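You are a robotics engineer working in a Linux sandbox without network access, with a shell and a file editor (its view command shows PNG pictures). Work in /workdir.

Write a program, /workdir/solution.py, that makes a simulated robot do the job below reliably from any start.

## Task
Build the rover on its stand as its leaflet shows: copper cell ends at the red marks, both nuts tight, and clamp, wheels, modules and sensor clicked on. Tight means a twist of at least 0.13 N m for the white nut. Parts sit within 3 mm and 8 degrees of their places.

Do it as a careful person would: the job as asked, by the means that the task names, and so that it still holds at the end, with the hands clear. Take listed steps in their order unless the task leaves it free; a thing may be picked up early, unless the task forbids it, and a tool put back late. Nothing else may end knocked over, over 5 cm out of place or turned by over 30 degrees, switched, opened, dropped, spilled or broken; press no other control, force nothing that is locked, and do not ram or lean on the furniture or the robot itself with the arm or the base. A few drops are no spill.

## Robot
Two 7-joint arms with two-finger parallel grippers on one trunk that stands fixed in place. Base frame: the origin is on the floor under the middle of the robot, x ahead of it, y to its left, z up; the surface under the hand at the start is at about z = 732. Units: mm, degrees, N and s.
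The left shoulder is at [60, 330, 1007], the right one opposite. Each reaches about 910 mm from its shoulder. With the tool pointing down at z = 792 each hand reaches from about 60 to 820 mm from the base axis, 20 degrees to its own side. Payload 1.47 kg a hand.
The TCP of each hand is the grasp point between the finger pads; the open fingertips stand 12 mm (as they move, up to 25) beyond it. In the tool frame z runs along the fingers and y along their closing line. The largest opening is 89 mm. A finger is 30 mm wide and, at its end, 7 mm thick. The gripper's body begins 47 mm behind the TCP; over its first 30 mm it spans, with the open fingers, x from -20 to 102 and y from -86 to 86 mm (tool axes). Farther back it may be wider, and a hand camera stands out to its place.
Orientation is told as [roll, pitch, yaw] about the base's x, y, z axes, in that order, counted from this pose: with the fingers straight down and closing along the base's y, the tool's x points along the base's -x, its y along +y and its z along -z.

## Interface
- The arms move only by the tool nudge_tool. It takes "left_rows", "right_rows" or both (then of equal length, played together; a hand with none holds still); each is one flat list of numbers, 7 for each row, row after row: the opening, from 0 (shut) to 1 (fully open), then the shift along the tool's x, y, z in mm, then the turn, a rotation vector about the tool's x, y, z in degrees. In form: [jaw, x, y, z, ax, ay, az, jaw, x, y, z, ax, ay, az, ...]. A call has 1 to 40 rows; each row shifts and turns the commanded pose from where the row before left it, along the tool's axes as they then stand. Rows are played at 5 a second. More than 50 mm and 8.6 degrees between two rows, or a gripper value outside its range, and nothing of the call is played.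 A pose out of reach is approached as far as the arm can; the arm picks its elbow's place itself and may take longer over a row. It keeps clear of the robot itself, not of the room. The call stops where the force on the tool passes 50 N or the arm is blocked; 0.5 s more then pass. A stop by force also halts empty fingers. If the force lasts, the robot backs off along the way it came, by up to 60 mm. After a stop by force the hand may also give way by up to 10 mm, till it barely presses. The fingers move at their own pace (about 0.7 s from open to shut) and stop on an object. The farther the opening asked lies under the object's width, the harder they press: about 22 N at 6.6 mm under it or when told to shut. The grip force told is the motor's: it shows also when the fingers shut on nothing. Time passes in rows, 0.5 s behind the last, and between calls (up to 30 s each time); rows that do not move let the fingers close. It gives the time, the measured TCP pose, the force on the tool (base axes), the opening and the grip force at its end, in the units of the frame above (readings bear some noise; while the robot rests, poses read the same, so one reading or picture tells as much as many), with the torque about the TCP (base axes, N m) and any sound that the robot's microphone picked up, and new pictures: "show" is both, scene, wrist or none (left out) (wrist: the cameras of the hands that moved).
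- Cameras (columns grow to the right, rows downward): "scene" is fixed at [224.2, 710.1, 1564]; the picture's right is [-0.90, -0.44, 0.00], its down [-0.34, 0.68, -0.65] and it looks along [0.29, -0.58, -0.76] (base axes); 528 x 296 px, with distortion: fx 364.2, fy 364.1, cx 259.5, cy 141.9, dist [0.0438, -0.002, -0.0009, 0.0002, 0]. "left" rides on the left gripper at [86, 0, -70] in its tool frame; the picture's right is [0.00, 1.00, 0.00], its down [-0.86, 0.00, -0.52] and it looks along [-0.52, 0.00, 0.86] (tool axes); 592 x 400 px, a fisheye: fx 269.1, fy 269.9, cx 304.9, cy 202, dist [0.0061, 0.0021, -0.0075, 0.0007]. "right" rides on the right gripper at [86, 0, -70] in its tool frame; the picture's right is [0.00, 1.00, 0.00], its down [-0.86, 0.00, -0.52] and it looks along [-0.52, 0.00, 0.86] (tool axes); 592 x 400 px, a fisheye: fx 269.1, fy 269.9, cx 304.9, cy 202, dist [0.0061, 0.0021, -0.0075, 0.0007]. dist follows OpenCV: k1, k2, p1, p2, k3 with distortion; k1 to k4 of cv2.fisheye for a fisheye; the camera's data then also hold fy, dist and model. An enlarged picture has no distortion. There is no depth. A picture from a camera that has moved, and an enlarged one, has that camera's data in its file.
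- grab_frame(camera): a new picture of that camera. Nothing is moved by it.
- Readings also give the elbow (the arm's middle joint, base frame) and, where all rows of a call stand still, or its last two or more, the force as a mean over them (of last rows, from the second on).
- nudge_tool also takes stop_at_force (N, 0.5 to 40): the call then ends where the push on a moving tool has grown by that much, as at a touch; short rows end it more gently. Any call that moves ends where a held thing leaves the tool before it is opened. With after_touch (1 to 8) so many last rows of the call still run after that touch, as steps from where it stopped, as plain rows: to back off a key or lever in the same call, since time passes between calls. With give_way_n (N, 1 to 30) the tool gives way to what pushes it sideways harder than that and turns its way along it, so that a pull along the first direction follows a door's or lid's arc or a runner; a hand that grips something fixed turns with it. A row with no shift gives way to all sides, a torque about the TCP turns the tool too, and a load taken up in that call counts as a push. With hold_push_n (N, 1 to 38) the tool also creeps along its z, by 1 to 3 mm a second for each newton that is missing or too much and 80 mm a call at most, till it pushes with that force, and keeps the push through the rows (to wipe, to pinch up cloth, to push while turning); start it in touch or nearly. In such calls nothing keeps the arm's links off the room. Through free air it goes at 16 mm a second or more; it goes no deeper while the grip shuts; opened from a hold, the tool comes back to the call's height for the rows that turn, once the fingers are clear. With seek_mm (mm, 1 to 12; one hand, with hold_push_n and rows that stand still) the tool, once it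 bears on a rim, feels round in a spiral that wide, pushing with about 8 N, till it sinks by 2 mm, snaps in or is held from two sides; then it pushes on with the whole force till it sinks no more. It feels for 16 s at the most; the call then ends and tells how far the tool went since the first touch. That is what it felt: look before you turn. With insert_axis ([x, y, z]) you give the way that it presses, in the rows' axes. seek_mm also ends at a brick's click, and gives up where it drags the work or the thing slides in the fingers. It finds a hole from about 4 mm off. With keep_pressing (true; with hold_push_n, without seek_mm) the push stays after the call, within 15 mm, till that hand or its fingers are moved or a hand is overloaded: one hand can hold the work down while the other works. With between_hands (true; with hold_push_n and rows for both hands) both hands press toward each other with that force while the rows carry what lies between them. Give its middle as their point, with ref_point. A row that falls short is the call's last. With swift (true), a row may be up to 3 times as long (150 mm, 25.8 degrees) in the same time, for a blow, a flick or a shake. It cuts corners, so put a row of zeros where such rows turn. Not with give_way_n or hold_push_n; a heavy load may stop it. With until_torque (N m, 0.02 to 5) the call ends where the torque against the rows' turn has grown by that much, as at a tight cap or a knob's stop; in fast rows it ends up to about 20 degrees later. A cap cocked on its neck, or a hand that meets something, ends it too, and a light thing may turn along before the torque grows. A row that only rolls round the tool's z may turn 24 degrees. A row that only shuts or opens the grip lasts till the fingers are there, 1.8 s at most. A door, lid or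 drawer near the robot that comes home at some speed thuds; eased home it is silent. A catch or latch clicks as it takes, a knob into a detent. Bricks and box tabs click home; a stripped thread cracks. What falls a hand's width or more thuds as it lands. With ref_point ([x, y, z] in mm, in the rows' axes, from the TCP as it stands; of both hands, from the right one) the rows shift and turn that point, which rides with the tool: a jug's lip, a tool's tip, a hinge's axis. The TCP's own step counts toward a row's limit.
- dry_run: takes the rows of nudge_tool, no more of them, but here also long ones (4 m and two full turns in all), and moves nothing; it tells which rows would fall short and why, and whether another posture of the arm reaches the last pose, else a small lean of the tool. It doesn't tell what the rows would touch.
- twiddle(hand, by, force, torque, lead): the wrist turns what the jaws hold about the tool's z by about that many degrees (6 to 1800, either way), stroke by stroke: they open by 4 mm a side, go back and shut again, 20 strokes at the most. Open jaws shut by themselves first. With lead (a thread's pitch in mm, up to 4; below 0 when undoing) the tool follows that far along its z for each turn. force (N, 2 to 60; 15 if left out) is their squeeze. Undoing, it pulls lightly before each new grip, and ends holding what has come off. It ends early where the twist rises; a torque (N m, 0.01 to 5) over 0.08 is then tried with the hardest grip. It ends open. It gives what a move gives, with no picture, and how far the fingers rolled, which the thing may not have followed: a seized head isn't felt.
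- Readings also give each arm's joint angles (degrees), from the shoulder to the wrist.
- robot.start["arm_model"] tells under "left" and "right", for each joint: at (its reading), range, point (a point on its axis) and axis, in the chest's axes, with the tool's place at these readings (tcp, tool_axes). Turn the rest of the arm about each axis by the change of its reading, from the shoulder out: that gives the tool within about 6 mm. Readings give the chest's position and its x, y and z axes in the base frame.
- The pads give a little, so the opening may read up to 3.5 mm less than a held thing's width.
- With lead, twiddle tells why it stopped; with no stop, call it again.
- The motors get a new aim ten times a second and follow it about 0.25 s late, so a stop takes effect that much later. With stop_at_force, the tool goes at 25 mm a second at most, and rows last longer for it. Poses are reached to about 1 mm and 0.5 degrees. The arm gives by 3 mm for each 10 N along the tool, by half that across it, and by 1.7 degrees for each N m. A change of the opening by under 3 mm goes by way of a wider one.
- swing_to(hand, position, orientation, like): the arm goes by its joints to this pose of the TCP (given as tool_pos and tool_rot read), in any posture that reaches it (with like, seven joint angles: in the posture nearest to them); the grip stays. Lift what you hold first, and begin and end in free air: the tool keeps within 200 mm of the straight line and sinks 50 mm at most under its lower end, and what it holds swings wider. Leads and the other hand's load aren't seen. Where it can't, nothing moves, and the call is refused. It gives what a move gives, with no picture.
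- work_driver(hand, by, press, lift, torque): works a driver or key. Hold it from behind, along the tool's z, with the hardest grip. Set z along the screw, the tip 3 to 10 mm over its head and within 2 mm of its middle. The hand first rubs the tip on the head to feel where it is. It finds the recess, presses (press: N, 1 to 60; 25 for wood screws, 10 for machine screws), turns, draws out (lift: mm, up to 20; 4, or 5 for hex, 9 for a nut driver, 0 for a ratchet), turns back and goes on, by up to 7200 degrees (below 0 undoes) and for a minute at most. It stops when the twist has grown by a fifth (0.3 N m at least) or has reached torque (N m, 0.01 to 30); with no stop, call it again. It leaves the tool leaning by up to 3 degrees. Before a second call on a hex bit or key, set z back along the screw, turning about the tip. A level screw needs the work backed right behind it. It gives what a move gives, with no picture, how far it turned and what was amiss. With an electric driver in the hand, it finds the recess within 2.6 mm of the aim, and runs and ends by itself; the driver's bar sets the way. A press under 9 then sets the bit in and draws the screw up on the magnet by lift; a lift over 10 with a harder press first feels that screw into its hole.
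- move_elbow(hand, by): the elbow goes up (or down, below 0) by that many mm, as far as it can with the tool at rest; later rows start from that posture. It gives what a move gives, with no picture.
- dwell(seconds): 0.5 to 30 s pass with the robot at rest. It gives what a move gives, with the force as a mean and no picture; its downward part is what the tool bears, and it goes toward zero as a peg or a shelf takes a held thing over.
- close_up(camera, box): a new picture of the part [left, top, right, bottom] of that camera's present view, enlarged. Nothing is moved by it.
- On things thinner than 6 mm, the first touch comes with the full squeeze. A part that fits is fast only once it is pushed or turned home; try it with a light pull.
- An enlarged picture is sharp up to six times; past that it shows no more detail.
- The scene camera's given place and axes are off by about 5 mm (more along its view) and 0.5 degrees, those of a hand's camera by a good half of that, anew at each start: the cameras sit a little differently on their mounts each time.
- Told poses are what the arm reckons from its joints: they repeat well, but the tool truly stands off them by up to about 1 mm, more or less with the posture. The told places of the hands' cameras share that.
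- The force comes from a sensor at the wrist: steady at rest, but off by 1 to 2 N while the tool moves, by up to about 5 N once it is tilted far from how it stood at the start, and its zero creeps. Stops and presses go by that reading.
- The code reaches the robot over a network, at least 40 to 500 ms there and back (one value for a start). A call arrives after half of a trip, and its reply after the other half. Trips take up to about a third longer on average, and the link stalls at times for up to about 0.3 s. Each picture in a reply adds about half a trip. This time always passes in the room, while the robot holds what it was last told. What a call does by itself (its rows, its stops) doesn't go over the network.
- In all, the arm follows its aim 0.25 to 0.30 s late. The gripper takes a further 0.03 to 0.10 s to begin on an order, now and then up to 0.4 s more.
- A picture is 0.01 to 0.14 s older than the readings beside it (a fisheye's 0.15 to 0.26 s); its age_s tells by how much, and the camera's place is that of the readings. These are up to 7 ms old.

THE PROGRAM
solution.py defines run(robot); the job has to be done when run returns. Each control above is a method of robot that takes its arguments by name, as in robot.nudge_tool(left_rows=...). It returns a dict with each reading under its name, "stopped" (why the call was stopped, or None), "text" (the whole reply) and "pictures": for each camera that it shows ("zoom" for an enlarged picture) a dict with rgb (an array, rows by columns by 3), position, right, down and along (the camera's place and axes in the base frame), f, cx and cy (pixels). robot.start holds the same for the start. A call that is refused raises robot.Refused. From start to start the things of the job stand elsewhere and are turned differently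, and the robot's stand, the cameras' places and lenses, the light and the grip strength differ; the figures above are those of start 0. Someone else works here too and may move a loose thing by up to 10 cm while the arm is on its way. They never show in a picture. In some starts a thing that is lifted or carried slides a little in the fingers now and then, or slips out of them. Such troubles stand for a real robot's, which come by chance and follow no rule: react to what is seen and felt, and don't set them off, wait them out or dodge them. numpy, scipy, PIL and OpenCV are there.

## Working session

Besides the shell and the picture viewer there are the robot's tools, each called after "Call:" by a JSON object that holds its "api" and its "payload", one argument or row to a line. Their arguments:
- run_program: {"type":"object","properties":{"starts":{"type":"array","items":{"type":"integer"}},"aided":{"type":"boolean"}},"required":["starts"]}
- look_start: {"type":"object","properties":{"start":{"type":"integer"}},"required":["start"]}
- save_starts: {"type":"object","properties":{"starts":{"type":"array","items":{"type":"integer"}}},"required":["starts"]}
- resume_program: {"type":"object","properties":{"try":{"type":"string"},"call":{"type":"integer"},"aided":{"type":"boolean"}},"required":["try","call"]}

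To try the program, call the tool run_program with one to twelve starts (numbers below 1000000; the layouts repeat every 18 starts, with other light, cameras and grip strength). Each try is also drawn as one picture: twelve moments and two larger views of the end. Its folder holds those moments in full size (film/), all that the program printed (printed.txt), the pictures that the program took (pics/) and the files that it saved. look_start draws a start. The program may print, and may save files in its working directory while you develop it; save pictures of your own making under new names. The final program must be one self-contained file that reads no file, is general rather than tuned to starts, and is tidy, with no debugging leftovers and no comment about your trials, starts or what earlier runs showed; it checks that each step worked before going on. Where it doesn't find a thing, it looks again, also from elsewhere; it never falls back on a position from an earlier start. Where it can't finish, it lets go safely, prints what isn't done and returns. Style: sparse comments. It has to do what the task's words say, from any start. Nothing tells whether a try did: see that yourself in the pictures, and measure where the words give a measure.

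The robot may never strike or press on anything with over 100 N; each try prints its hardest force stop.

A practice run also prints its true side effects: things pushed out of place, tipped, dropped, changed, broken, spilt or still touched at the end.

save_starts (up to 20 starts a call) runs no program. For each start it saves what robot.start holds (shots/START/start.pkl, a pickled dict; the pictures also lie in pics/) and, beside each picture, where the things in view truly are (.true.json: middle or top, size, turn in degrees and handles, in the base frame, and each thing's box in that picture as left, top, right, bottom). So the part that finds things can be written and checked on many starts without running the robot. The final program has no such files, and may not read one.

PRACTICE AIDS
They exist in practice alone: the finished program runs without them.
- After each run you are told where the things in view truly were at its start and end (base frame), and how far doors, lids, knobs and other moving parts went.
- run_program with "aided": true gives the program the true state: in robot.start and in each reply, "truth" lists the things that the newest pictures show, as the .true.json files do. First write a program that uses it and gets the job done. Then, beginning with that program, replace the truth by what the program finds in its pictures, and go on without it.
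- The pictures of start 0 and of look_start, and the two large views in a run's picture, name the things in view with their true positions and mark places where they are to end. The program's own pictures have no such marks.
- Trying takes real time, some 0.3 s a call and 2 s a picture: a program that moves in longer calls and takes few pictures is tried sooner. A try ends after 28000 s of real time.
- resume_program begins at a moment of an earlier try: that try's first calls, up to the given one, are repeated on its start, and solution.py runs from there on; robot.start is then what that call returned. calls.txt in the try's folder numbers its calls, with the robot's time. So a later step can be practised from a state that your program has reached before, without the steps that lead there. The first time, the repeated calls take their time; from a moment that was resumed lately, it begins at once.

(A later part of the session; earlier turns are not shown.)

```bash
cd /workdir && cat src/i_bench.py
```

```text
# ---------------------------------------------------------------- getting about and looking

NO_LOAD = np.zeros((0, 3))


class Lost(Trouble):
    """A part is not where it was thought to be."""

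    def __init__(self, part, why):
        super().__init__(f"the {part.kind.name} {why}")
        self.part = part


def box_points(shape, pose, margin):
    lo, hi = shape.extent()
    return apply(pose, list(itertools.product(*zip(lo - margin, hi + margin))))


class Bench:
    """What is known of the table, and the moves that keep clear of it.

    grip is the tool's pose on the held part; play is how far the chassis has shifted on its stand."""

    def __init__(self, robot):
        self.link = Link(robot)
        self.hands = [Hand(self.link, "left", 1), Hand(self.link, "right", -1)]
        self.hand, self.room, self.parts, self.lost, self.ruled_out = self.hands[1], None, [], [], []
        self.held, self.grip, self.width, self.play = None, None, 0.0, np.eye(4)

    @property
    def chassis(self):
        return self.hand.chassis @ self.play

    @property
    def floor(self):
        return self.hand.chassis[2, 3] - STAND

    def loose(self, kind=None):
        return [part for part in self.parts if part.fitted is None and kind in (None, part.kind)]

    def assembly(self, without=None):
        return [(CHASSIS, self.chassis)] + [(part.kind.shape, self.chassis @ part.fitted) for part in self.parts
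                                            if part.fitted is not None and part is not without]

    def things(self, without=None):
        return self.assembly(without) + [(part.kind.shape, part.pose) for part in self.loose() if part is not without]

    def neighbours(self, part):
        return [(shape, pose) for shape, pose in self.things(part)
                if shape is CHASSIS or np.linalg.norm(pose[:2, 3] - part.middle[:2]) < part.kind.radius + 100]

    def obstacles(self, without=None):
        return Obstacles(self.room, self.things(without))

    def seat_of(self, job):
        return self.chassis @ (job.seat if job.base is None else job.base.part.fitted @ job.seat)

    def rest_pose(self, hand):
        return frame((380, hand.side * 420, 1050), hand_axes(hand.side * 120))

    def use(self, hand):
        if self.hand is not hand:
            self.park()
        self.hand = hand

    def park(self):
        hand, rest = self.hand, self.rest_pose(self.hand)
        hand.opening = hand.opening if self.held else OPEN
        hand.move(shifted(hand.aim, Z * max(0, (1000 if hand.contorted else 930) - hand.aim[2, 3])))
        if not hand.contorted:
            hand.move(*hand.sweep(hand.aim, rest))
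        if np.abs(hand.reading("joint angles") - hand.arm.solve(rest)[0][0]).max() > 25:
            hand.swing(rest)

    def travel(self, goal):
        """Up, across and down, as low as is clear."""
        hand, held = self.hand, self.held
        load = NO_LOAD if held is None else apply(inverse(self.grip), held.kind.points)
        obstacles, path = self.room and self.obstacles(held), hand.sweep(hand.aim, goal)
        for level in min(hand.aim[2, 3], goal[2, 3]) + np.arange(0, 200, 12):
            rise = np.linspace(max(0, level - hand.aim[2, 3]), max(0, level - goal[2, 3]), len(path))
            raised = [shifted(pose, Z * by) for pose, by in zip(path, rise)]
            if not obstacles or obstacles.clear(raised, max(hand.opening, hand.gap), load):
                break
        hand.reach(*raised, goal, step=40.0 if held is None else 22.0)

    def viewpoints(self, hand, target, distance, yaw):
        """Tool poses that look at a target, with their costs."""
        offsets, leans, farther = (grid.ravel() for grid in np.meshgrid(np.arange(-180, 180, 30), (-12, 0, 12, 25, 40), (0, 60)))
        poses = np.array([sighting(target, yaw + offset, lean, distance + more) for offset, lean, more in zip(offsets, leans, farther)])
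        cost = hand.effort(poses) + np.abs(offsets) / 90 + np.abs(leans) / 25 + 0.7 * (leans == 25) + farther / 15
        return poses, cost + (self.obstacles().cost(poses, OPEN) if self.room else 0)

    def use_nearer_hand(self, target):
        def cost(hand):
            across = max(-hand.side * target[1] - 60, 0) / 100
            return self.viewpoints(hand, target, 170, hand.side * 150)[1].min() + across + (hand is not self.hand)

        self.use(min(self.hands, key=cost))

    def look_from_above(self, target, distance, yaw, part=None, earlier=()):
        """Brings the camera to a place from which nothing hides the part, away from its earlier places."""
        poses, cost = self.viewpoints(self.hand, target, distance, yaw)
        eyes = (poses @ CAMERA)[:, :3, 3]
        for eye in earlier:
            cost += 4 * ramp(unit(eyes - target) @ unit(eye - target), 0.8, 1)
        if part is not None:
            corners = apply(part.pose, part.kind.corners[::5])
            for shape, pose in self.neighbours(part):
                back = inverse(pose)
                first = shape.cast(apply(back, np.repeat(eyes, len(corners), 0)), apply(back, np.tile(corners, (len(eyes), 1))))[0]
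                cost += 4 * (first < 0.99).reshape(len(eyes), -1).mean(1)
        if not np.isfinite(cost.min()):
            raise Trouble(f"the {self.hand.name} hand cannot look there")
        self.hand.opening = OPEN
        self.travel(poses[cost.argmin()])

    def rough_chassis(self, views):
        plan = Plan(views, np.array([560.0, 0, TABLE_HEIGHT + STAND]), (330, 400), 4.0)
        middle = plan.points[len(plan.points) // 2, plan.points.shape[1] // 2]
        plate = Shape().box(both(90), both(45), (-4, 0), ORANGE)
        poses = [frame(middle, turn(Z * yaw)) for yaw in np.arange(0, 180, 5)]
        scores, which = plan.match(plate, poses)
        at = np.unravel_index(scores.argmax(), scores.shape)
        return shifted(poses[which[at]], plan.points[at] - middle) if scores[at] > 0.6 else None

    def find_chassis(self):
        guess = self.rough_chassis([hand.look() for hand in self.hands])
        for hand in self.hands:
            hand.swing(self.rest_pose(hand))
        self.use(self.hands[1])
        spots = [(550, 0), (550, -200), (650, 100), (400, 100)]
        for attempt in range(7):
            spot = spots[attempt % 4] if guess is None else guess[:2, 3]
            self.look_from_above(np.array([*spot, TABLE_HEIGHT + STAND]), 380 if guess is None else 270, -170)
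            guess = self.rough_chassis([self.hand.look()])
            if guess is not None and np.linalg.norm(guess[:2, 3] - spot) < 45:
                return guess
        raise Trouble("the chassis was not found")

    def get_bearings(self, pose):
        """Colour balance, camera mount and chassis pose for the hand in use."""
        hand, views = self.hand, []
        for yaw in (200, 135, 70, 10, 100):
            self.look_from_above(pose[:3, 3], 210, hand.side * yaw)
            if not views:
                wide = hand.look()
                balance_on_mat(hand, wide, pose)
            views.append(hand.look(box_points(CHASSIS, pose, 2)))
        starts = [pose @ frame(axes=turn(Z * (flip + by))) for flip in (0, 180) for by in (-2, 0, 2)]
        pose = max((fit_chassis(views[1], start, True) for start in starts), key=lambda fit: fit.quality).pose
        calibrate(hand, views, pose, self.feel(apply(pose, (25, 0, 0))))

    def feel(self, spot):
        """Where the shut fingertips meet a level surface that lies near a spot."""
        hand = self.hand
        hand.opening = 0
        above = frame(spot + Z * (tip_depth(0) + 55), hand_axes(hand.side * 100))
        self.travel(above)
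        hand.move(shifted(above, -40 * Z), step=10)
        touched = hand.move(shifted(above, -72 * Z), step=2, stop_at_force=3)["stopped"]
        hand.press(-Z, 4)
        felt = apply(hand.pose, Z * tip_depth(0))
        hand.reach(above)
        if not touched:
            raise Trouble(f"the {hand.name} hand did not feel the chassis")
        return felt

    def scan(self, twist=0):
        """Whole pictures of this hand's half of the table."""
        views = []
        for dx, dy in ((-110, 70), (-110, 240), (90, 240), (90, 70)):
            target = self.chassis[:3, 3] + (dx, self.hand.side * dy, -STAND)
            self.look_from_above(target, 320, self.hand.side * 165 + twist)
            views.append(self.hand.look())
        return views

    def survey(self):
        self.room, self.parts = None, []
        pose, views = self.find_chassis(), []
        for hand in reversed(self.hands):
            self.use(hand)
            self.get_bearings(pose)
            pose = hand.chassis
            views += self.scan()
        self.room = Room(Plan(views, pose[:3, 3] - Z * STAND, (400, 520), Room.STEP))
        for _ in range(3):
            self.search(views)
            doubtful = [part for part in self.parts if part.view is None and not self.room.mat[self.room.cells(part.middle)]]
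            for part in doubtful:
                with suppress(Trouble):
                    self.use_nearer_hand(part.middle)
                    self.inspect(part, self.hand.side * 150)
                if part.view is None:
                    self.parts.remove(part)
                    self.ruled_out.append((part.kind, part.middle))
            if all(part in self.parts for part in doubtful):
                break
        for part in self.parts:
            self.room.forget(part.kind.shape, part.pose, part.kind.rest == 0)

    def likelihood(self, kind, points):
        """How far places deserve a look for a kind of part: on the table, near the mat, and not ruled out."""
        room, cells = self.room, self.room.cells(points)
        off_mat = ndimage.distance_transform_edt(~room.mat)[cells] * room.STEP
        weight = ndimage.binary_erosion(room.table, iterations=2)[cells] * (1 - 0.3 * ramp(off_mat, 30, 70))
        for other, spot in self.ruled_out:
            if other is kind:
                weight *= np.linalg.norm(points[..., :2] - spot[:2], axis=-1) > 14
        return weight

    def search(self, views):
        """Looks in the views for the parts that are unaccounted for, lying as they come."""
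        plan = Plan(views, self.chassis[:3, 3] + (0, 0, 12 - STAND), (270, 390), 2.0)
        plan.seen &= ndimage.binary_erosion(self.room.table[self.room.cells(plan.points)], iterations=2)
        plan.tints *= plan.seen
        for thing in self.things():
            plan.erase(*thing)
        for kind in KINDS:
            missing = kind.count - sum(part.kind is kind for part in self.parts)
            for score, pose in spot_kind(plan, kind, self.floor + kind.rest, missing, plan.seen * self.likelihood(kind, plan.points)) if missing else ():
                if score > 0.42:
                    self.parts.append(Part(kind, pose))
                    plan.erase(kind.shape, pose)

    def inspect(self, part, yaw):
        """A close look at a loose part, which settles its pose; tells whether the part was there."""
        kind = part.kind
        self.look_from_above(part.middle, 150 + 0.6 * kind.radius, yaw, part)
        view, others = self.hand.look(box_points(kind.shape, part.pose, 9)), self.neighbours(part)
        score, fit = fit_loose(kind, part.pose, view, others)
        if score < 0.42 or fit.quality < 0.48:
            return False
        self.accept(part, laid_flat(kind, fit, view, others, self.floor).pose, view)
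        return True

    def accept(self, part, pose, view):
        part.pose, part.view = part.kind.upright(spokes_out(pose, view, part.pose) if part.kind is WHEEL else pose), view

    def identify(self, part):
        """Three close looks for a part that lies anyhow near its supposed place; tells whether it was there."""
        kind, spot, views = part.kind, part.middle, []
        around = spot + (kind.radius + 20) * np.vstack([np.eye(3), -np.eye(3)])
        for yaw in (230, 130, 30):
            self.look_from_above(spot, 165 + 0.6 * kind.radius, self.hand.side * yaw, part, [view.eye for view in views])
            views.append(self.hand.look(around))
        near = np.linalg.norm(self.room.points[..., :2] - spot[:2], axis=-1) < kind.radius + 8
        top = min(self.obstacles(part).near[near].max(), spot[2] + 20)
        fit = Locator(kind, spot, views, self.neighbours(part), self.floor, max(top, self.floor)).fit()
        if fit is None or any(np.linalg.norm(apply(fit.pose, kind.middle) - apply(pose, kind.middle)) < 12
                              for shape, pose in self.things(part) if shape is kind.shape):
            return False
        self.accept(part, fit.pose, max(views, key=lambda view: abs(unit(view.eye - spot) @ fit.pose[:3, 2])))
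        return True

    def suspects(self, kind, views, near):
        """The likeliest places, on the table or on what stands there, for a missing part."""
        points, scores, count = self.room.points.copy(), 0, 0
        points[..., 2] = self.obstacles().tight + 8
        for view in views:
            plan = Plan([view], self.chassis[:3, 3] + (0, 0, 8 - STAND), (330, 450), 2.0)
            scores += plan.read(plan.traces(kind, self.things()), points)
            count += plan.read(np.float32(plan.seen), points)
        scores *= self.likelihood(kind, points) * ~ndimage.binary_dilation(self.room.heights > 0, iterations=4) / np.maximum(count, 1)
        if near is not None:
            scores *= 1 - 0.7 * ramp(np.linalg.norm(points[..., :2] - near[:2], axis=-1), 110, 260)
        while scores.max() > 0.03:
            spot = points[np.unravel_index(scores.argmax(), scores.shape)]
            scores[np.linalg.norm(points[..., :2] - spot[:2], axis=-1) < 0.6 * kind.radius + 12] = 0
            yield spot

    def find(self, kind, views, near):
        for spot in itertools.islice(self.suspects(kind, views, near), 2):
            part = Part(kind, frame(spot - kind.middle))
            self.ruled_out.append((kind, spot))
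            self.use_nearer_hand(spot)
            if self.identify(part):
                self.parts.append(part)
                return True
        return False

    def look_for(self, kind, near=None):
        """Searches round the place where a part was last known, then all over the table."""
        views = []
        for yaw in (170, 60) if near is not None else ():
            target = np.r_[near[:2], self.floor]
            self.use_nearer_hand(target)
            self.look_from_above(target, 290, self.hand.side * yaw)
            views.append(self.hand.look())
            if self.find(kind, views, near):
                return
        for twist in (40, -40):
            for hand in sorted(self.hands, key=lambda hand: hand is not self.hand):
                self.use(hand)
                if self.find(kind, self.scan(twist), near):
                    return
```

```bash
cd /workdir && cat dev/wrap.py dev/full.py dev/ed.py; ls dev; ls runs/017*/state* | head -60; grep -n "cannot be taken" runs/017*/log.txt | head
```

```text
# ======== DEV ONLY ========
import os, sys, time, pickle, re, traceback, resource
np.set_printoptions(precision=2,suppress=True,linewidth=200)
_LOG=open('log.txt','w'); _S={'t':0,'n':0,'calls':0,'pics':0}
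def log(*a): print('%6.1f'%_S['t'],*a,file=_LOG,flush=True)
def _draw(view,items,name,step=0.8,size=560):
    im=(255*np.clip(view.image/np.percentile(view.image,99.5),0,1)**0.7).astype(np.uint8)[:,:,::-1].copy()
    for k,(s,T) in enumerate(items):
        p,t,n=visible_edges(s,T,view,step,[it for j,it in enumerate(items) if j!=k])
        for u,v in view.project(p): cv2.circle(im,(int(round(u*16)),int(round(v*16))),10,(0,255,0),-1,cv2.LINE_AA,4)
    _S['n']+=1; cv2.putText(im,'%d %s'%(_S['n'],name),(3,18),0,0.6,(0,255,255),2)
    cv2.imwrite('v%03d.jpg'%_S['n'],im,[cv2.IMWRITE_JPEG_QUALITY,88]); return 'v%03d'%_S['n']
def _keep(view,**more):
    pickle.dump(dict(lens=view.lens,rgb=view.rgb,camera=view.camera,tool=view.tool,gap=view.gap,balance=view.balance,**more),open('v%03d.pkl'%_S['n'],'wb'))
def _wrap(cls,name):
    old=getattr(cls,name)
    def deco(f): setattr(cls,name,lambda self,*a,**k: f(old,self,*a,**k))
    return deco
def _names(things):
    nm={id(k.shape):k.name for k in KINDS}
    return [(nm.get(id(s),'chassis'),T) for s,T in things]
@_wrap(Hand,'view')
def _(old,self,picture):
    v=old(self,picture); v.rgb=picture['rgb']; v.gap=self.gap; v.balance=self.balance; return v
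@_wrap(Link,'call')
def _(old,self,control,**k):
    r=old(self,control,**k); _S['calls']+=1; _S['t']=r.get('time_s',_S['t'])
    if r.get('truth'): _S['truth']=r['truth']
    o=' '.join('%s=%s'%(a[:5],b) for a,b in k.items() if not a.endswith('_rows') and a not in('position','orientation','like','box','camera','insert_axis'))
    if control not in('close_up','grab_frame'):
        h='left' if 'left_rows' in k or k.get('hand')=='left' else 'right'
        extra=[l for l in r['text'].split('\n') if not re.match(r'(left_|right_|chest|time_s|\w+ joints allow)',l) and l.strip()]
        if o or r['stopped'] or VERBOSE or 'heard' in r['text']: log('   #%d'%_S['calls'],control[:5],o,np.array(r[h+'_tool_pos']),'F',np.array(r[h+'_force']),'gap',r[h+'_finger_gap'],'|',re.sub(r'; the commanded pose.*|the force on the tool changed by|as much as was|\(\w+ hand\)','',' / '.join(extra))[:400])
    return r
def _rel(A,B):
    D=inverse(A)@B; return np.r_[D[:3,3],turn_of(D[:3,:3])]
_F=[]; _fit=Fit.__init__
def _finit(self,*a,**k): _fit(self,*a,**k); _F.append(self); del _F[:-6]
Fit.__init__=_finit
def _qs(n): return [round(float(f.quality),2) for f in _F[-n:]]
@_wrap(Bench,'get_bearings')
def _(old,self,pose):
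    old(self,pose); h=self.hand; log('bearings',h.name,'mount',_rel(np.eye(4),h.mount),'chassis',h.chassis[:3,3],turn_of(h.chassis[:3,:3]),h.balance)
@_wrap(Bench,'search')
def _(old,self,*a,**k):
    n=list(self.parts); r=old(self,*a,**k); log('search',[(p.kind.name,*p.middle.round().astype(int).tolist()) for p in self.parts if p not in n]); return r
@_wrap(Bench,'inspect')
def _(old,self,part,*a):
    before=part.pose; look=self.hand.look; seen=[]
    self.hand.look=lambda *a: seen.append(look(*a)) or seen[-1]
    r=None
    try: r=old(self,part,*a); return r
    finally:
        del self.hand.look
        if seen: log('inspect' if r else 'NOT inspected',part.kind.name,part.middle,'up',part.pose[2,:3],'moved',np.round(apart(before,part.pose),1),_qs(2),_draw(seen[-1],[(part.kind.shape,part.pose)],'inspect')); _keep(seen[-1],kind=part.kind.name,pose=before,others=_names(self.neighbours(part)))
@_wrap(Handler,'confirm')
def _(old,self,part,pose,view,others):
    new=pose
    try: new=old(self,part,pose,view,others); return new
    finally: log('confirm',_rel(pose,new),_qs(3),_draw(view,[(part.kind.shape,new)],'confirm')); _keep(view,kind=part.kind.name,pose=pose,others=_names(others))
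@_wrap(Handler,'pick')
def _(old,self,part,g):
    lean=lambda T:round(np.degrees(np.arctan2(T[2,0],-T[2,2])))
    log('PICK #%d'%_S['calls'],part.kind.name,g.hand.name,'cost %.1f w %.0f open %.0f lean'%(g.cost,g.width,g.opening),lean(g.pose@g.grip),'' if g.goal is None else ('to',lean(g.goal@g.grip),g.goal[:3,3].round()))
    old(self,part,g); log('  picked gap',self.hand.gap,'force',self.hand.reading('grasp_force'))
@_wrap(Handler,'sight_held')
def _(old,self,view):
    g=self.grip; kind=self.held.kind
    try: return old(self,view)
    finally: log('held',_rel(g,self.grip),_qs(2),_draw(view,[(kind.shape,view.tool@inverse(self.grip))],'held')); _keep(view,kind=kind.name,pose=view.tool@inverse(g),others=_names(self.assembly()))
@_wrap(Handler,'base_fit')
def _(old,self,job,view):
    was=self.seat_of(job); seat=old(self,job,view); base=seat@inverse(job.seat)
    log('base',_rel(was@inverse(job.seat),base),'play',_rel(np.eye(4),self.play)[[0,1,5]],_qs(1),_draw(view,[(job.base.kind.shape if job.base else CHASSIS,base)],'base')); return seat
@_wrap(Handler,'line_up')
def _(old,self,view,goal,way):
    c=_S['calls']; old(self,view,goal,way); log('lined',twist_between(self.hand.pose,goal),_S['calls']-c,'goal',goal[:3,3])
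@_wrap(Handler,'push_home')
def _(old,self,job,goal,way):
    r=old(self,job,goal,way); C=inverse(self.chassis); log('PUSHED' if r else 'NOT HOME',twist_between(C@goal,C@self.hand.pose)); return r
@_wrap(Handler,'sight_seated')
def _(old,self,job,part):
    base=self.base_fit; seen=[]
    self.base_fit=lambda *a: seen.append(base(*a)) or seen[-1]
    r=old(self,job,part); del self.base_fit; C=inverse(self.chassis); M=frame(part.kind.middle)
    log('SEATED' if r else 'NOT SEATED',job.name,twist_between(C@seen[-1]@M,C@part.pose@M),_qs(1),_draw(part.view,[(part.kind.shape,part.pose)],'verify')); _keep(part.view,kind=part.kind.name,pose=self.seat_of(job),others=_names(self.assembly())); return r
@_wrap(Bench,'identify')
def _(old,self,part):
    look=Hand.look; seen=[]; before=part.pose
    Hand.look=lambda *a: seen.append(look(*a)) or seen[-1]
    try: r=old(self,part)
    finally: Hand.look=look
    for v in seen: n=_draw(v,[(part.kind.shape,part.pose)],'identify'); _keep(v,kind=part.kind.name,pose=before,others=_names(self.neighbours(part)))
    log('IDENTIFY',r,part.kind.name,part.middle,'up',part.pose[2,:3],'top',round(_S.get('top',0),1),'q',_S.get('q'),'truth',_truth(self,part),n); return r
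def _truth(b,part):
    ts=[t for t in _S.get('truth',[]) if part.kind.name in t['name'] and 'centre' in t]
    return min((np.array(t['centre'],float) for t in ts),key=lambda c:np.linalg.norm(c-part.middle),default=None)
@_wrap(Locator,'fit')
def _(old,self):
    t=time.process_time(); r=old(self); _S['top']=self.floor+self.lifts[-1]; _S['q']='%.2f %.0fs'%(r.quality if r else 0,time.process_time()-t); return r
@_wrap(Handler,'way_out')
def _(old,self,*a):
    r=old(self,*a)
    if r.any(): log('WAY OUT',r)
    return r
@_wrap(Bench,'find')
def _(old,self,kind,views,near):
    for v in views: n=_draw(v,[],'find'); _keep(v,kind=kind.name,pose=np.eye(4),others=_names(self.things()))
    log('FIND',kind.name,n,'near',near); return old(self,kind,views,near)
_redness=redness
def redness(*a): r=_redness(*a); log('red %.2f'%r); return r
@_wrap(Builder,'persist')
def _(old,self,name,step,tries):
    if name!='survey': save_state(self,_S['jobs'](),_S['calls'])
    _S['job']=name; log('=====',name,'#%d'%_S['calls'],'cpu %.0f'%time.process_time(),'rss',resource.getrusage(0).ru_maxrss//1000); return old(self,name,step,tries)
_print=print
def print(*a,**k):
    if 'file' not in k: log('PRINT',*a)
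    if 'file' not in k and isinstance(sys.exc_info()[1],ValueError): log(traceback.format_exc())
    _print(*a,**k)
_leaflet=leaflet
def leaflet():
    jobs=_leaflet(); _S['jobs']=lambda: jobs; return jobs
def _known():
    k={n:v for n,v in globals().items() if isinstance(v,(Kind,Shape)) or (isinstance(v,type) and v.__module__==Bench.__module__)}
    k.update({'shape '+x.name:x.shape for x in KINDS}); return k
def save_state(b,jobs,name):
    ids={id(v):n for n,v in _known().items()}; ids[id(b.link.robot)]='robot'
    class P(pickle.Pickler):
        def persistent_id(self,o): return 'none' if isinstance(o,View) else ids.get(id(o))
    r=b.link.readings; b.link.readings={k:v for k,v in r.items() if k!='pictures'}
    import gzip
    with gzip.open('state_%s.gz'%name,'wb',1) as f: P(f).dump((b,[(j.part,j.seat) for j in jobs],{k:v for k,v in _S.items() if k!="jobs"}))
    b.link.readings=r
def load_state(robot,path,jobs):
    import gzip
    k=_known(); k['robot']=robot; k['none']=None
    class U(pickle.Unpickler):
        def persistent_load(self,n): return k[n]
    b,parts,s=U(gzip.open(path,'rb')).load(); _S.update(s)
    for j,p in zip(jobs,parts): j.part,j.seat=p
    return b
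@_wrap(Hand,'reach')
def _(old,self,*path,**k):
    try: return old(self,*path,**k)
    except Trouble:
        log('REACH',twist_between(self.pose,path[-1]),path[-1][:3,3],self.reading('joint angles'),self.arm.solve(path[-1]),self.link.readings['text'][-300:]); raise
_run=run
def run(robot):
    try: main(robot)
    except Exception: log(traceback.format_exc()); print('CRASH',traceback.format_exc()[-300:])
VERBOSE=False
def main(robot):
    _run(robot); print('t',_S['t'],'calls',_S['calls'],'cpu %.0f'%time.process_time())
def sub(path, old, new, count=1):
    path='/workdir/'+path
    s=open(path).read()
    assert s.count(old)>=1, (path, old)
    assert count!=1 or s.count(old)==1, ('ambiguous', path, old)
    open(path,'w').write(s.replace(old,new))
def between(path, start, end, new):
    """replace from start marker up to (not including) end marker; end None = end of file"""
    path='/workdir/'+path
    s=open(path).read(); i=s.index(start); j=len(s) if end is None else s.index(end,i+len(start))
    open(path,'w').write(s[:i]+new+s[j:])
balances.pkl
base.py
collect1.py
collect_last.py
colours.npy
d1.py
d2.py
d3.py
d4.py
d5.py
dims.py
drops.py
ed.py
full.py
k1.py
k2.py
lg.sh
lib.py
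m.py
main1.py
main2.py
main3.py
mk.sh
mont.py
mountL0.pkl
mounts.pkl
ortho.py
poses.pkl
show.py
sum.py
t1.py
t10.py
t11.py
t12.py
t13.py
t14.py
t15.py
t16.py
t17.py
t18.py
t19.py
t2.py
t20.py
t21.py
t22.py
t23.py
t24.py
t25.py
t26.py
t3.py
t4.py
t5.py
t6.py
t7.py
t8.py
t9.py
wrap.py
runs/017_start11/state_152.gz
runs/017_start11/state_214.gz
runs/017_start11/state_259.gz
runs/017_start11/state_278.gz
runs/017_start11/state_332.gz
runs/017_start11/state_415.gz
runs/017_start11/state_58.gz
runs/017_start12/state_145.gz
runs/017_start12/state_172.gz
runs/017_start12/state_190.gz
runs/017_start12/state_241.gz
runs/017_start12/state_300.gz
runs/017_start12/state_57.gz
runs/017_start12/state_94.gz
runs/017_start4/state_110.gz
runs/017_start4/state_153.gz
runs/017_start4/state_196.gz
runs/017_start4/state_215.gz
runs/017_start4/state_274.gz
runs/017_start4/state_377.gz
runs/017_start4/state_56.gz
runs/017_start11/log.txt:30: 228.0 PRINT left motor: the motor cannot be taken where it lies
runs/017_start4/log.txt:228:1138.2 PRINT sensor: the sensor cannot be taken as it seems to lie
runs/017_start4/log.txt:232:1167.9 PRINT sensor: the sensor cannot be taken as it seems to lie
runs/017_start4/log.txt:235:1201.4 PRINT sensor: the sensor cannot be taken as it seems to lie
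runs/017_start4/log.txt:238:1235.7 PRINT sensor: the sensor cannot be taken as it seems to lie
runs/017_start4/log.txt:239:1235.7 PRINT GAVE UP sensor the sensor cannot be taken as it seems to lie
```

```bash
cd /workdir && sed -n 185,240p runs/017_start4/log.txt | cut -c1-220; cat dev/lib.py | head -60; cat dev/main2.py; cat dev/m.py
```

```text
 912.3    #369 nudge stop_=5 [603.1 -89.6 760.4] F [-0.4  0.2  0.3] gap 48.8 | 
 915.2   picked gap 36.0 force 25.0
 920.9 held [-0.22  0.1   0.14 -0.14  0.76 -0.  ] [0.66, 0.66] v089
 920.9 base [-0.31  0.22 -0.09 -0.   -0.    0.34] play [0.29 0.1  0.27] [0.65] v090
 922.2 lined [ 0.02  0.09 -0.04  0.26 -0.11 -0.11] 1 goal [500.44  43.32 823.33]
 924.7    #375 nudge stop_=5 [501.2  43.6 814.5] F [-1.2 -0.2  2.7] gap 36.0 | heard: snap
 924.7 PUSHED [-0.39 -0.01 -0.06 -0.01 -0.46  0.11]
 927.6 ===== sensor #377 cpu 103 rss 338
 930.9 inspect sensor [463.03 -89.3  746.08] up [-0. -0.  1.] moved [5.4 0.3] [0.82, 0.81] v091
 930.9 PICK #379 sensor right cost 0.1 w 44 open 57 lean 0 
 934.0 confirm [-0.08  0.2  -0.03 -0.02 -0.01 -0.08] [0.85, 0.82, 0.82] v092
 937.7    #383 nudge stop_=5 [463.6 -91.7 765.9] F [-0.5  0.   0.2] gap 56.8 | 
 940.9   picked gap 43.9 force 25.8
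 943.4 DROP sensor [472.16 -81.4  840.61] lean 0
 948.4 PRINT sensor: the sensor slipped out of the fingers
 953.4 FIND sensor v093 near [502.08 -51.79 856.34]
 964.7 IDENTIFY False sensor [ 550.34 -346.82  741.24] up [0. 0. 1.] top 762.1 q 0.00 16s truth [449. -40. 753.] v096
 996.2 IDENTIFY True sensor [448.27 -39.78 753.42] up [-0.5  -0.75 -0.44] top 792.1 q 0.65 12s truth [449. -40. 753.] v099
1013.8 inspect cell [370.43 -52.46 744.18] up [-0.  0.  1.] moved [2.3 6.5] [0.78, 0.78] v100
1013.8 PICK #408 cell right cost 1.6 w 50 open 63 lean 0 ('to', 0, array([ 502., -129.,  740.]))
1017.5 confirm [ 0.17 -0.21 -0.28 -0.24  0.   -0.19] [0.78, 0.87, 0.79] v101
1021.1    #412 nudge stop_=5 [371.1 -52.7 762.8] F [-0.6 -0.2  0.2] gap 62.8 | 
1024.1   picked gap 50.4 force 26.8
1027.6 held [ 0.38  0.1  -0.21  0.24  0.   -0.02] [0.81, 0.82] v102
1031.0    #418 nudge stop_=3 [ 502.9 -128.2  757.7] F [-0.4 -0.7  0.8] gap 50.4 | 
1048.5 IDENTIFY True cell [ 501.97 -127.96  739.05] up [-0. -0.  1.] top 734.1 q 0.68 6s truth [ 503. -128.  739.] v105
1057.9 inspect cell [438.25  54.65 739.21] up [-0.  0.  1.] moved [0.4 0.3] [0.84, 0.84] v106
1057.9 PICK #428 cell right cost 3.4 w 50 open 63 lean 5 ('to', -10, array([602., -89., 740.]))
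1061.2 confirm [ 0.33 -0.39  0.09  0.05  0.   -0.2 ] [0.89, 0.74, 0.89] v107
1064.8    #432 nudge stop_=5 [433.6  53.4 762.2] F [-0.3 -0.2  0.3] gap 62.8 | 
1066.1 WAY OUT [-5.8   1.55  0.  ]
1068.0   picked gap 50.4 force 26.0
1076.7 held [-0.4  -0.74 -1.42 -0.83 -0.    0.74] [0.92, 0.95] v108
1080.1    #438 nudge stop_=3 [610.2 -98.  761.6] F [-0.5 -0.3  0.8] gap 48.8 | stopped in row 6 :   asked
1093.6 IDENTIFY True cell [602.81 -88.75 739.13] up [ 0. -0.  1.] top 734.1 q 0.66 7s truth [604. -89. 739.] v111
1105.9 inspect nut [ 414.3  -130.6   739.14] up [0. 0. 1.] moved [1.1 0. ] [0.9, 0.89] v112
1105.9 PICK #448 nut right cost 1.0 w 21 open 34 lean -10 ('to', -10, array([ 422., -149.,  733.]))
1109.8 confirm [-0.3  -0.08 -0.03 -0.01  0.    0.  ] [0.89, 0.86, 0.89] v113
1113.4    #452 nudge stop_=5 [ 414.9 -134.3  762. ] F [-0.6  0.7  0.1] gap 33.5 | 
1116.5   picked gap 20.8 force 25.4
1120.3 held [-0.01  0.04  0.05 -0.12 -0.2   0.02] [0.83, 0.83] v114
1123.6    #458 nudge stop_=3 [ 419.5 -149.2  761.7] F [-0.3  0.1  0.3] gap 20.8 | stopped in row 6 :   asked
1138.2 IDENTIFY True nut [ 422.09 -148.99  739.03] up [-0. -0.  1.] top 734.1 q 0.87 6s truth [ 423. -149.  739.] v117
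1138.2 PRINT sensor: the sensor cannot be taken as it seems to lie
1152.0    #470 swing hand=right [ 379.8 -420.3 1050.5] F [-0.3  0.   0.1] gap 88.8 | 
1155.9 FIND sensor v118 near [448.27 -39.78 753.42]
1167.9 IDENTIFY True sensor [448.41 -39.9  752.93] up [-0.49 -0.75 -0.44] top 758.1 q 0.77 13s truth [449. -40. 753.] v121
1167.9 PRINT sensor: the sensor cannot be taken as it seems to lie
1188.6 FIND sensor v122 near [448.41 -39.9  752.93]
1201.4 IDENTIFY True sensor [448.21 -39.71 753.51] up [-0.5  -0.74 -0.45] top 758.1 q 0.67 14s truth [449. -40. 753.] v125
1201.4 PRINT sensor: the sensor cannot be taken as it seems to lie
1223.7 FIND sensor v126 near [448.21 -39.71 753.51]
1235.7 IDENTIFY True sensor [448.41 -39.53 753.09] up [-0.5  -0.75 -0.44] top 758.1 q 0.74 14s truth [449. -40. 753.] v129
1235.7 PRINT sensor: the sensor cannot be taken as it seems to lie
1235.7 PRINT GAVE UP sensor the sensor cannot be taken as it seems to lie
1258.5    #504 swing hand=right [ 379.6 -419.9 1050.4] F [-0.5  0.2  0.2] gap 88.8 | 
import pickle, sys, time, glob, os
os.environ['OMP_NUM_THREADS']='1'
for f in sorted(glob.glob('/workdir/src/*.py')): exec(compile(open(f).read(),f,'exec'))
np.set_printoptions(precision=2,suppress=True,linewidth=170)
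def L(f): return pickle.load(open(f,'rb'))
STARTS=(1,3,4,5,7,8,13,14,15,17)
def D(s): return L(f'/workdir/runs/007_start{s}/data.pkl')
def mkview(p,mount=np.eye(4)):
    told=told_camera(p); v=View(p,told@mount); v.told=told; v.tool=told@inverse(CAMERA)
    if 'gap' in p: v.covers=[(fingers(p['gap']),v.tool)]
    return v
def draw(view, items, name=None, step=0.7,size=None):
    im=(255*np.clip(view.image/np.percentile(view.image,99.5),0,1)**0.7).astype(np.uint8)[:,:,::-1].copy()
    for k,(s,T) in enumerate(items):
        p,t,n=visible_edges(s,T,view,step,[it for j,it in enumerate(items) if j!=k])
        for u,v in view.project(p): cv2.circle(im,(int(round(u*16)),int(round(v*16))),10,(0,255,0),-1,cv2.LINE_AA,4)
    if size: im=cv2.resize(im,None,fx=size/im.shape[1],fy=size/im.shape[1],interpolation=cv2.INTER_AREA)
    if name: cv2.imwrite(name,im)
    return im
def montage(ims,cols,name='/tmp/a.png'):
    ims=list(ims); H=max(i.shape[0] for i in ims); W=max(i.shape[1] for i in ims)
    ims=[cv2.copyMakeBorder(i,0,H-i.shape[0],0,W-i.shape[1],0) for i in ims]
    while len(ims)%cols: ims.append(ims[0]*0)
    cv2.imwrite(name,np.vstack([np.hstack(ims[i:i+cols]) for i in range(0,len(ims),cols)]))
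def label(im,t): cv2.putText(im,str(t),(3,14),0,0.45,(0,255,255),1); return im
NAMES={'gear motor':'motor','battery holder':'holder','dry cell':'cell','deck board':'deck','motor clamp':'clamp','rover wheel':'wheel','white nut':'nut','driver module':'driver','controller module':'controller','range sensor':'sensor'}
SH={k.name:k.shape for k in KINDS}; KD={k.name:k for k in KINDS}
def truth_pose(t):
    k=NAMES[t['name']]; lo,hi=SH[k].extent()
    return frame(t['centre'],turn(Z*t['yaw']))@frame(-(lo+hi)/2)
BAL=np.float32([1.04,1,0.92])
def balance_of(p,mount,C):
    v=View(p,told_camera(p)@mount,BAL); a=np.radians(np.arange(0,360,2))
    P=C+np.stack([np.outer([75,85,95,105],np.cos(a)),np.outer([120,130,140,150],np.sin(a)),np.full((4,180),-26.)],-1)
    c=v.sample(P)[v.shows(P)]; c=c[classify(c)[TABLE]>.3]; c=np.median(c/c[:,1:2],0)/MAT_COLOUR
    return np.float32(BAL*c/c[1])
def mkview(p,mount=np.eye(4),bal=BAL):
    told=told_camera(p); v=View(p,told@mount,bal); v.told=told; v.tool=told@inverse(CAMERA)
    if 'gap' in p: v.covers=[(fingers(p['gap']),v.tool)]
    return v
PAL=np.float32([(120,130,130),(90,130,170),(0,0,0),(255,255,255),(160,120,120),(0,120,255),(0,80,160),(0,0,255),(0,255,255),(0,200,0),(200,200,0),(255,60,0),(255,0,160)])
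def paint(t):
    t=t*np.float32([1,.8,1,1,.35,1,.99,1,1,1,1,1,1]).reshape(-1,*[1]*(t.ndim-1))
    return np.uint8(np.where(t.max(0)[...,None]>.3,PAL[t.argmax(0)],(80,0,80)))
class Rb: pass
def state(path):
    if 'load_state' not in globals():
        src=open('/workdir/dev/wrap.py').read(); exec('import pickle\n_S={}\n'+src[src.index('def _known'):src.index("@_wrap(Hand,'reach')")],globals())
    jobs=leaflet(); return load_state(Rb(),path,jobs),jobs
def kept(path):
    d=L(path); v=View(dict(d['lens'],rgb=d['rgb']),d['camera'],d['balance']); v.tool=d['tool']; v.covers=[(fingers(d['gap']),v.tool)]
    return v,KD[d['kind']],d['pose'],[(SH.get(n,CHASSIS),T) for n,T in d['others']]
VERBOSE=False
def main(robot):
    b=Builder(robot); pose=b.find_chassis(); rng=np.random.default_rng(0); h=b.hand; b.get_bearings(pose); C=h.chassis; out=[]
    def shot(tag):
        v=h.look(box_points(CHASSIS,C,2)); f=Fit(CHASSIS,C,[v],freedoms(x=1,y=1,c=0.3,z=0.01))
        out.append((tag,h.aim.copy(),h.pose,v.tool,C@inverse(f.pose)@v.tool,h.reading('joint angles')))
        log(tag,'aim',h.aim[:3,3]-top[:3,3],'pos-aim',(h.pose-h.aim)[:3,3],'cam-aim',(v.tool-h.aim)[:3,3],'img-aim',(out[-1][4]-h.aim)[:2,3])
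    for yaw in (-170,-80,0):
        top=frame(C[:3,3]+(0,0,85),hand_axes(yaw)); b.travel(top); shot('arrive')
        for k in range(8 if yaw==-170 else 2):
            h.move(shifted(h.aim,np.r_[rng.uniform(-1,1,2),0])); shot('small')
        if yaw==-170:
            b.link.call('dwell',seconds=2); shot('dwell')
        for k in range(4 if yaw==-170 else 2):
            g=shifted(top,np.r_[rng.uniform(-1,1,2),0]); h.move(shifted(g,8*Z),shifted(g,8*Z),g,step=3); shot('bob')
        for k in range(2): h.move(shifted(h.aim,-4*Z),step=1.3); shot('down')
import sys,cv2,numpy as np
cols,size=int(sys.argv[1]),int(sys.argv[2]); ims=[]; d=''
for a in sys.argv[3:]:
    if ':' in a: d,a=a.split(':'); d='runs/%03d_start%s/'%(int(d.split('_')[0]),d.split('_')[1])
    f=d+'v%03d.jpg'%int(a) if a.isdigit() else d+'pics/%03d_zoom.png'%int(a[1:]) if a[0]=='z' and a[1:].isdigit() else a
    im=cv2.imread(f); s=size/max(im.shape[:2]); im=cv2.resize(im,None,fx=s,fy=s,interpolation=cv2.INTER_AREA)
    ims.append(cv2.copyMakeBorder(im,0,size-im.shape[0],0,size-im.shape[1],0))
while len(ims)%cols: ims.append(ims[0]*0)
cv2.imwrite('/tmp/a.png',np.vstack([np.hstack(ims[i:i+cols]) for i in range(0,len(ims),cols)]))
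```

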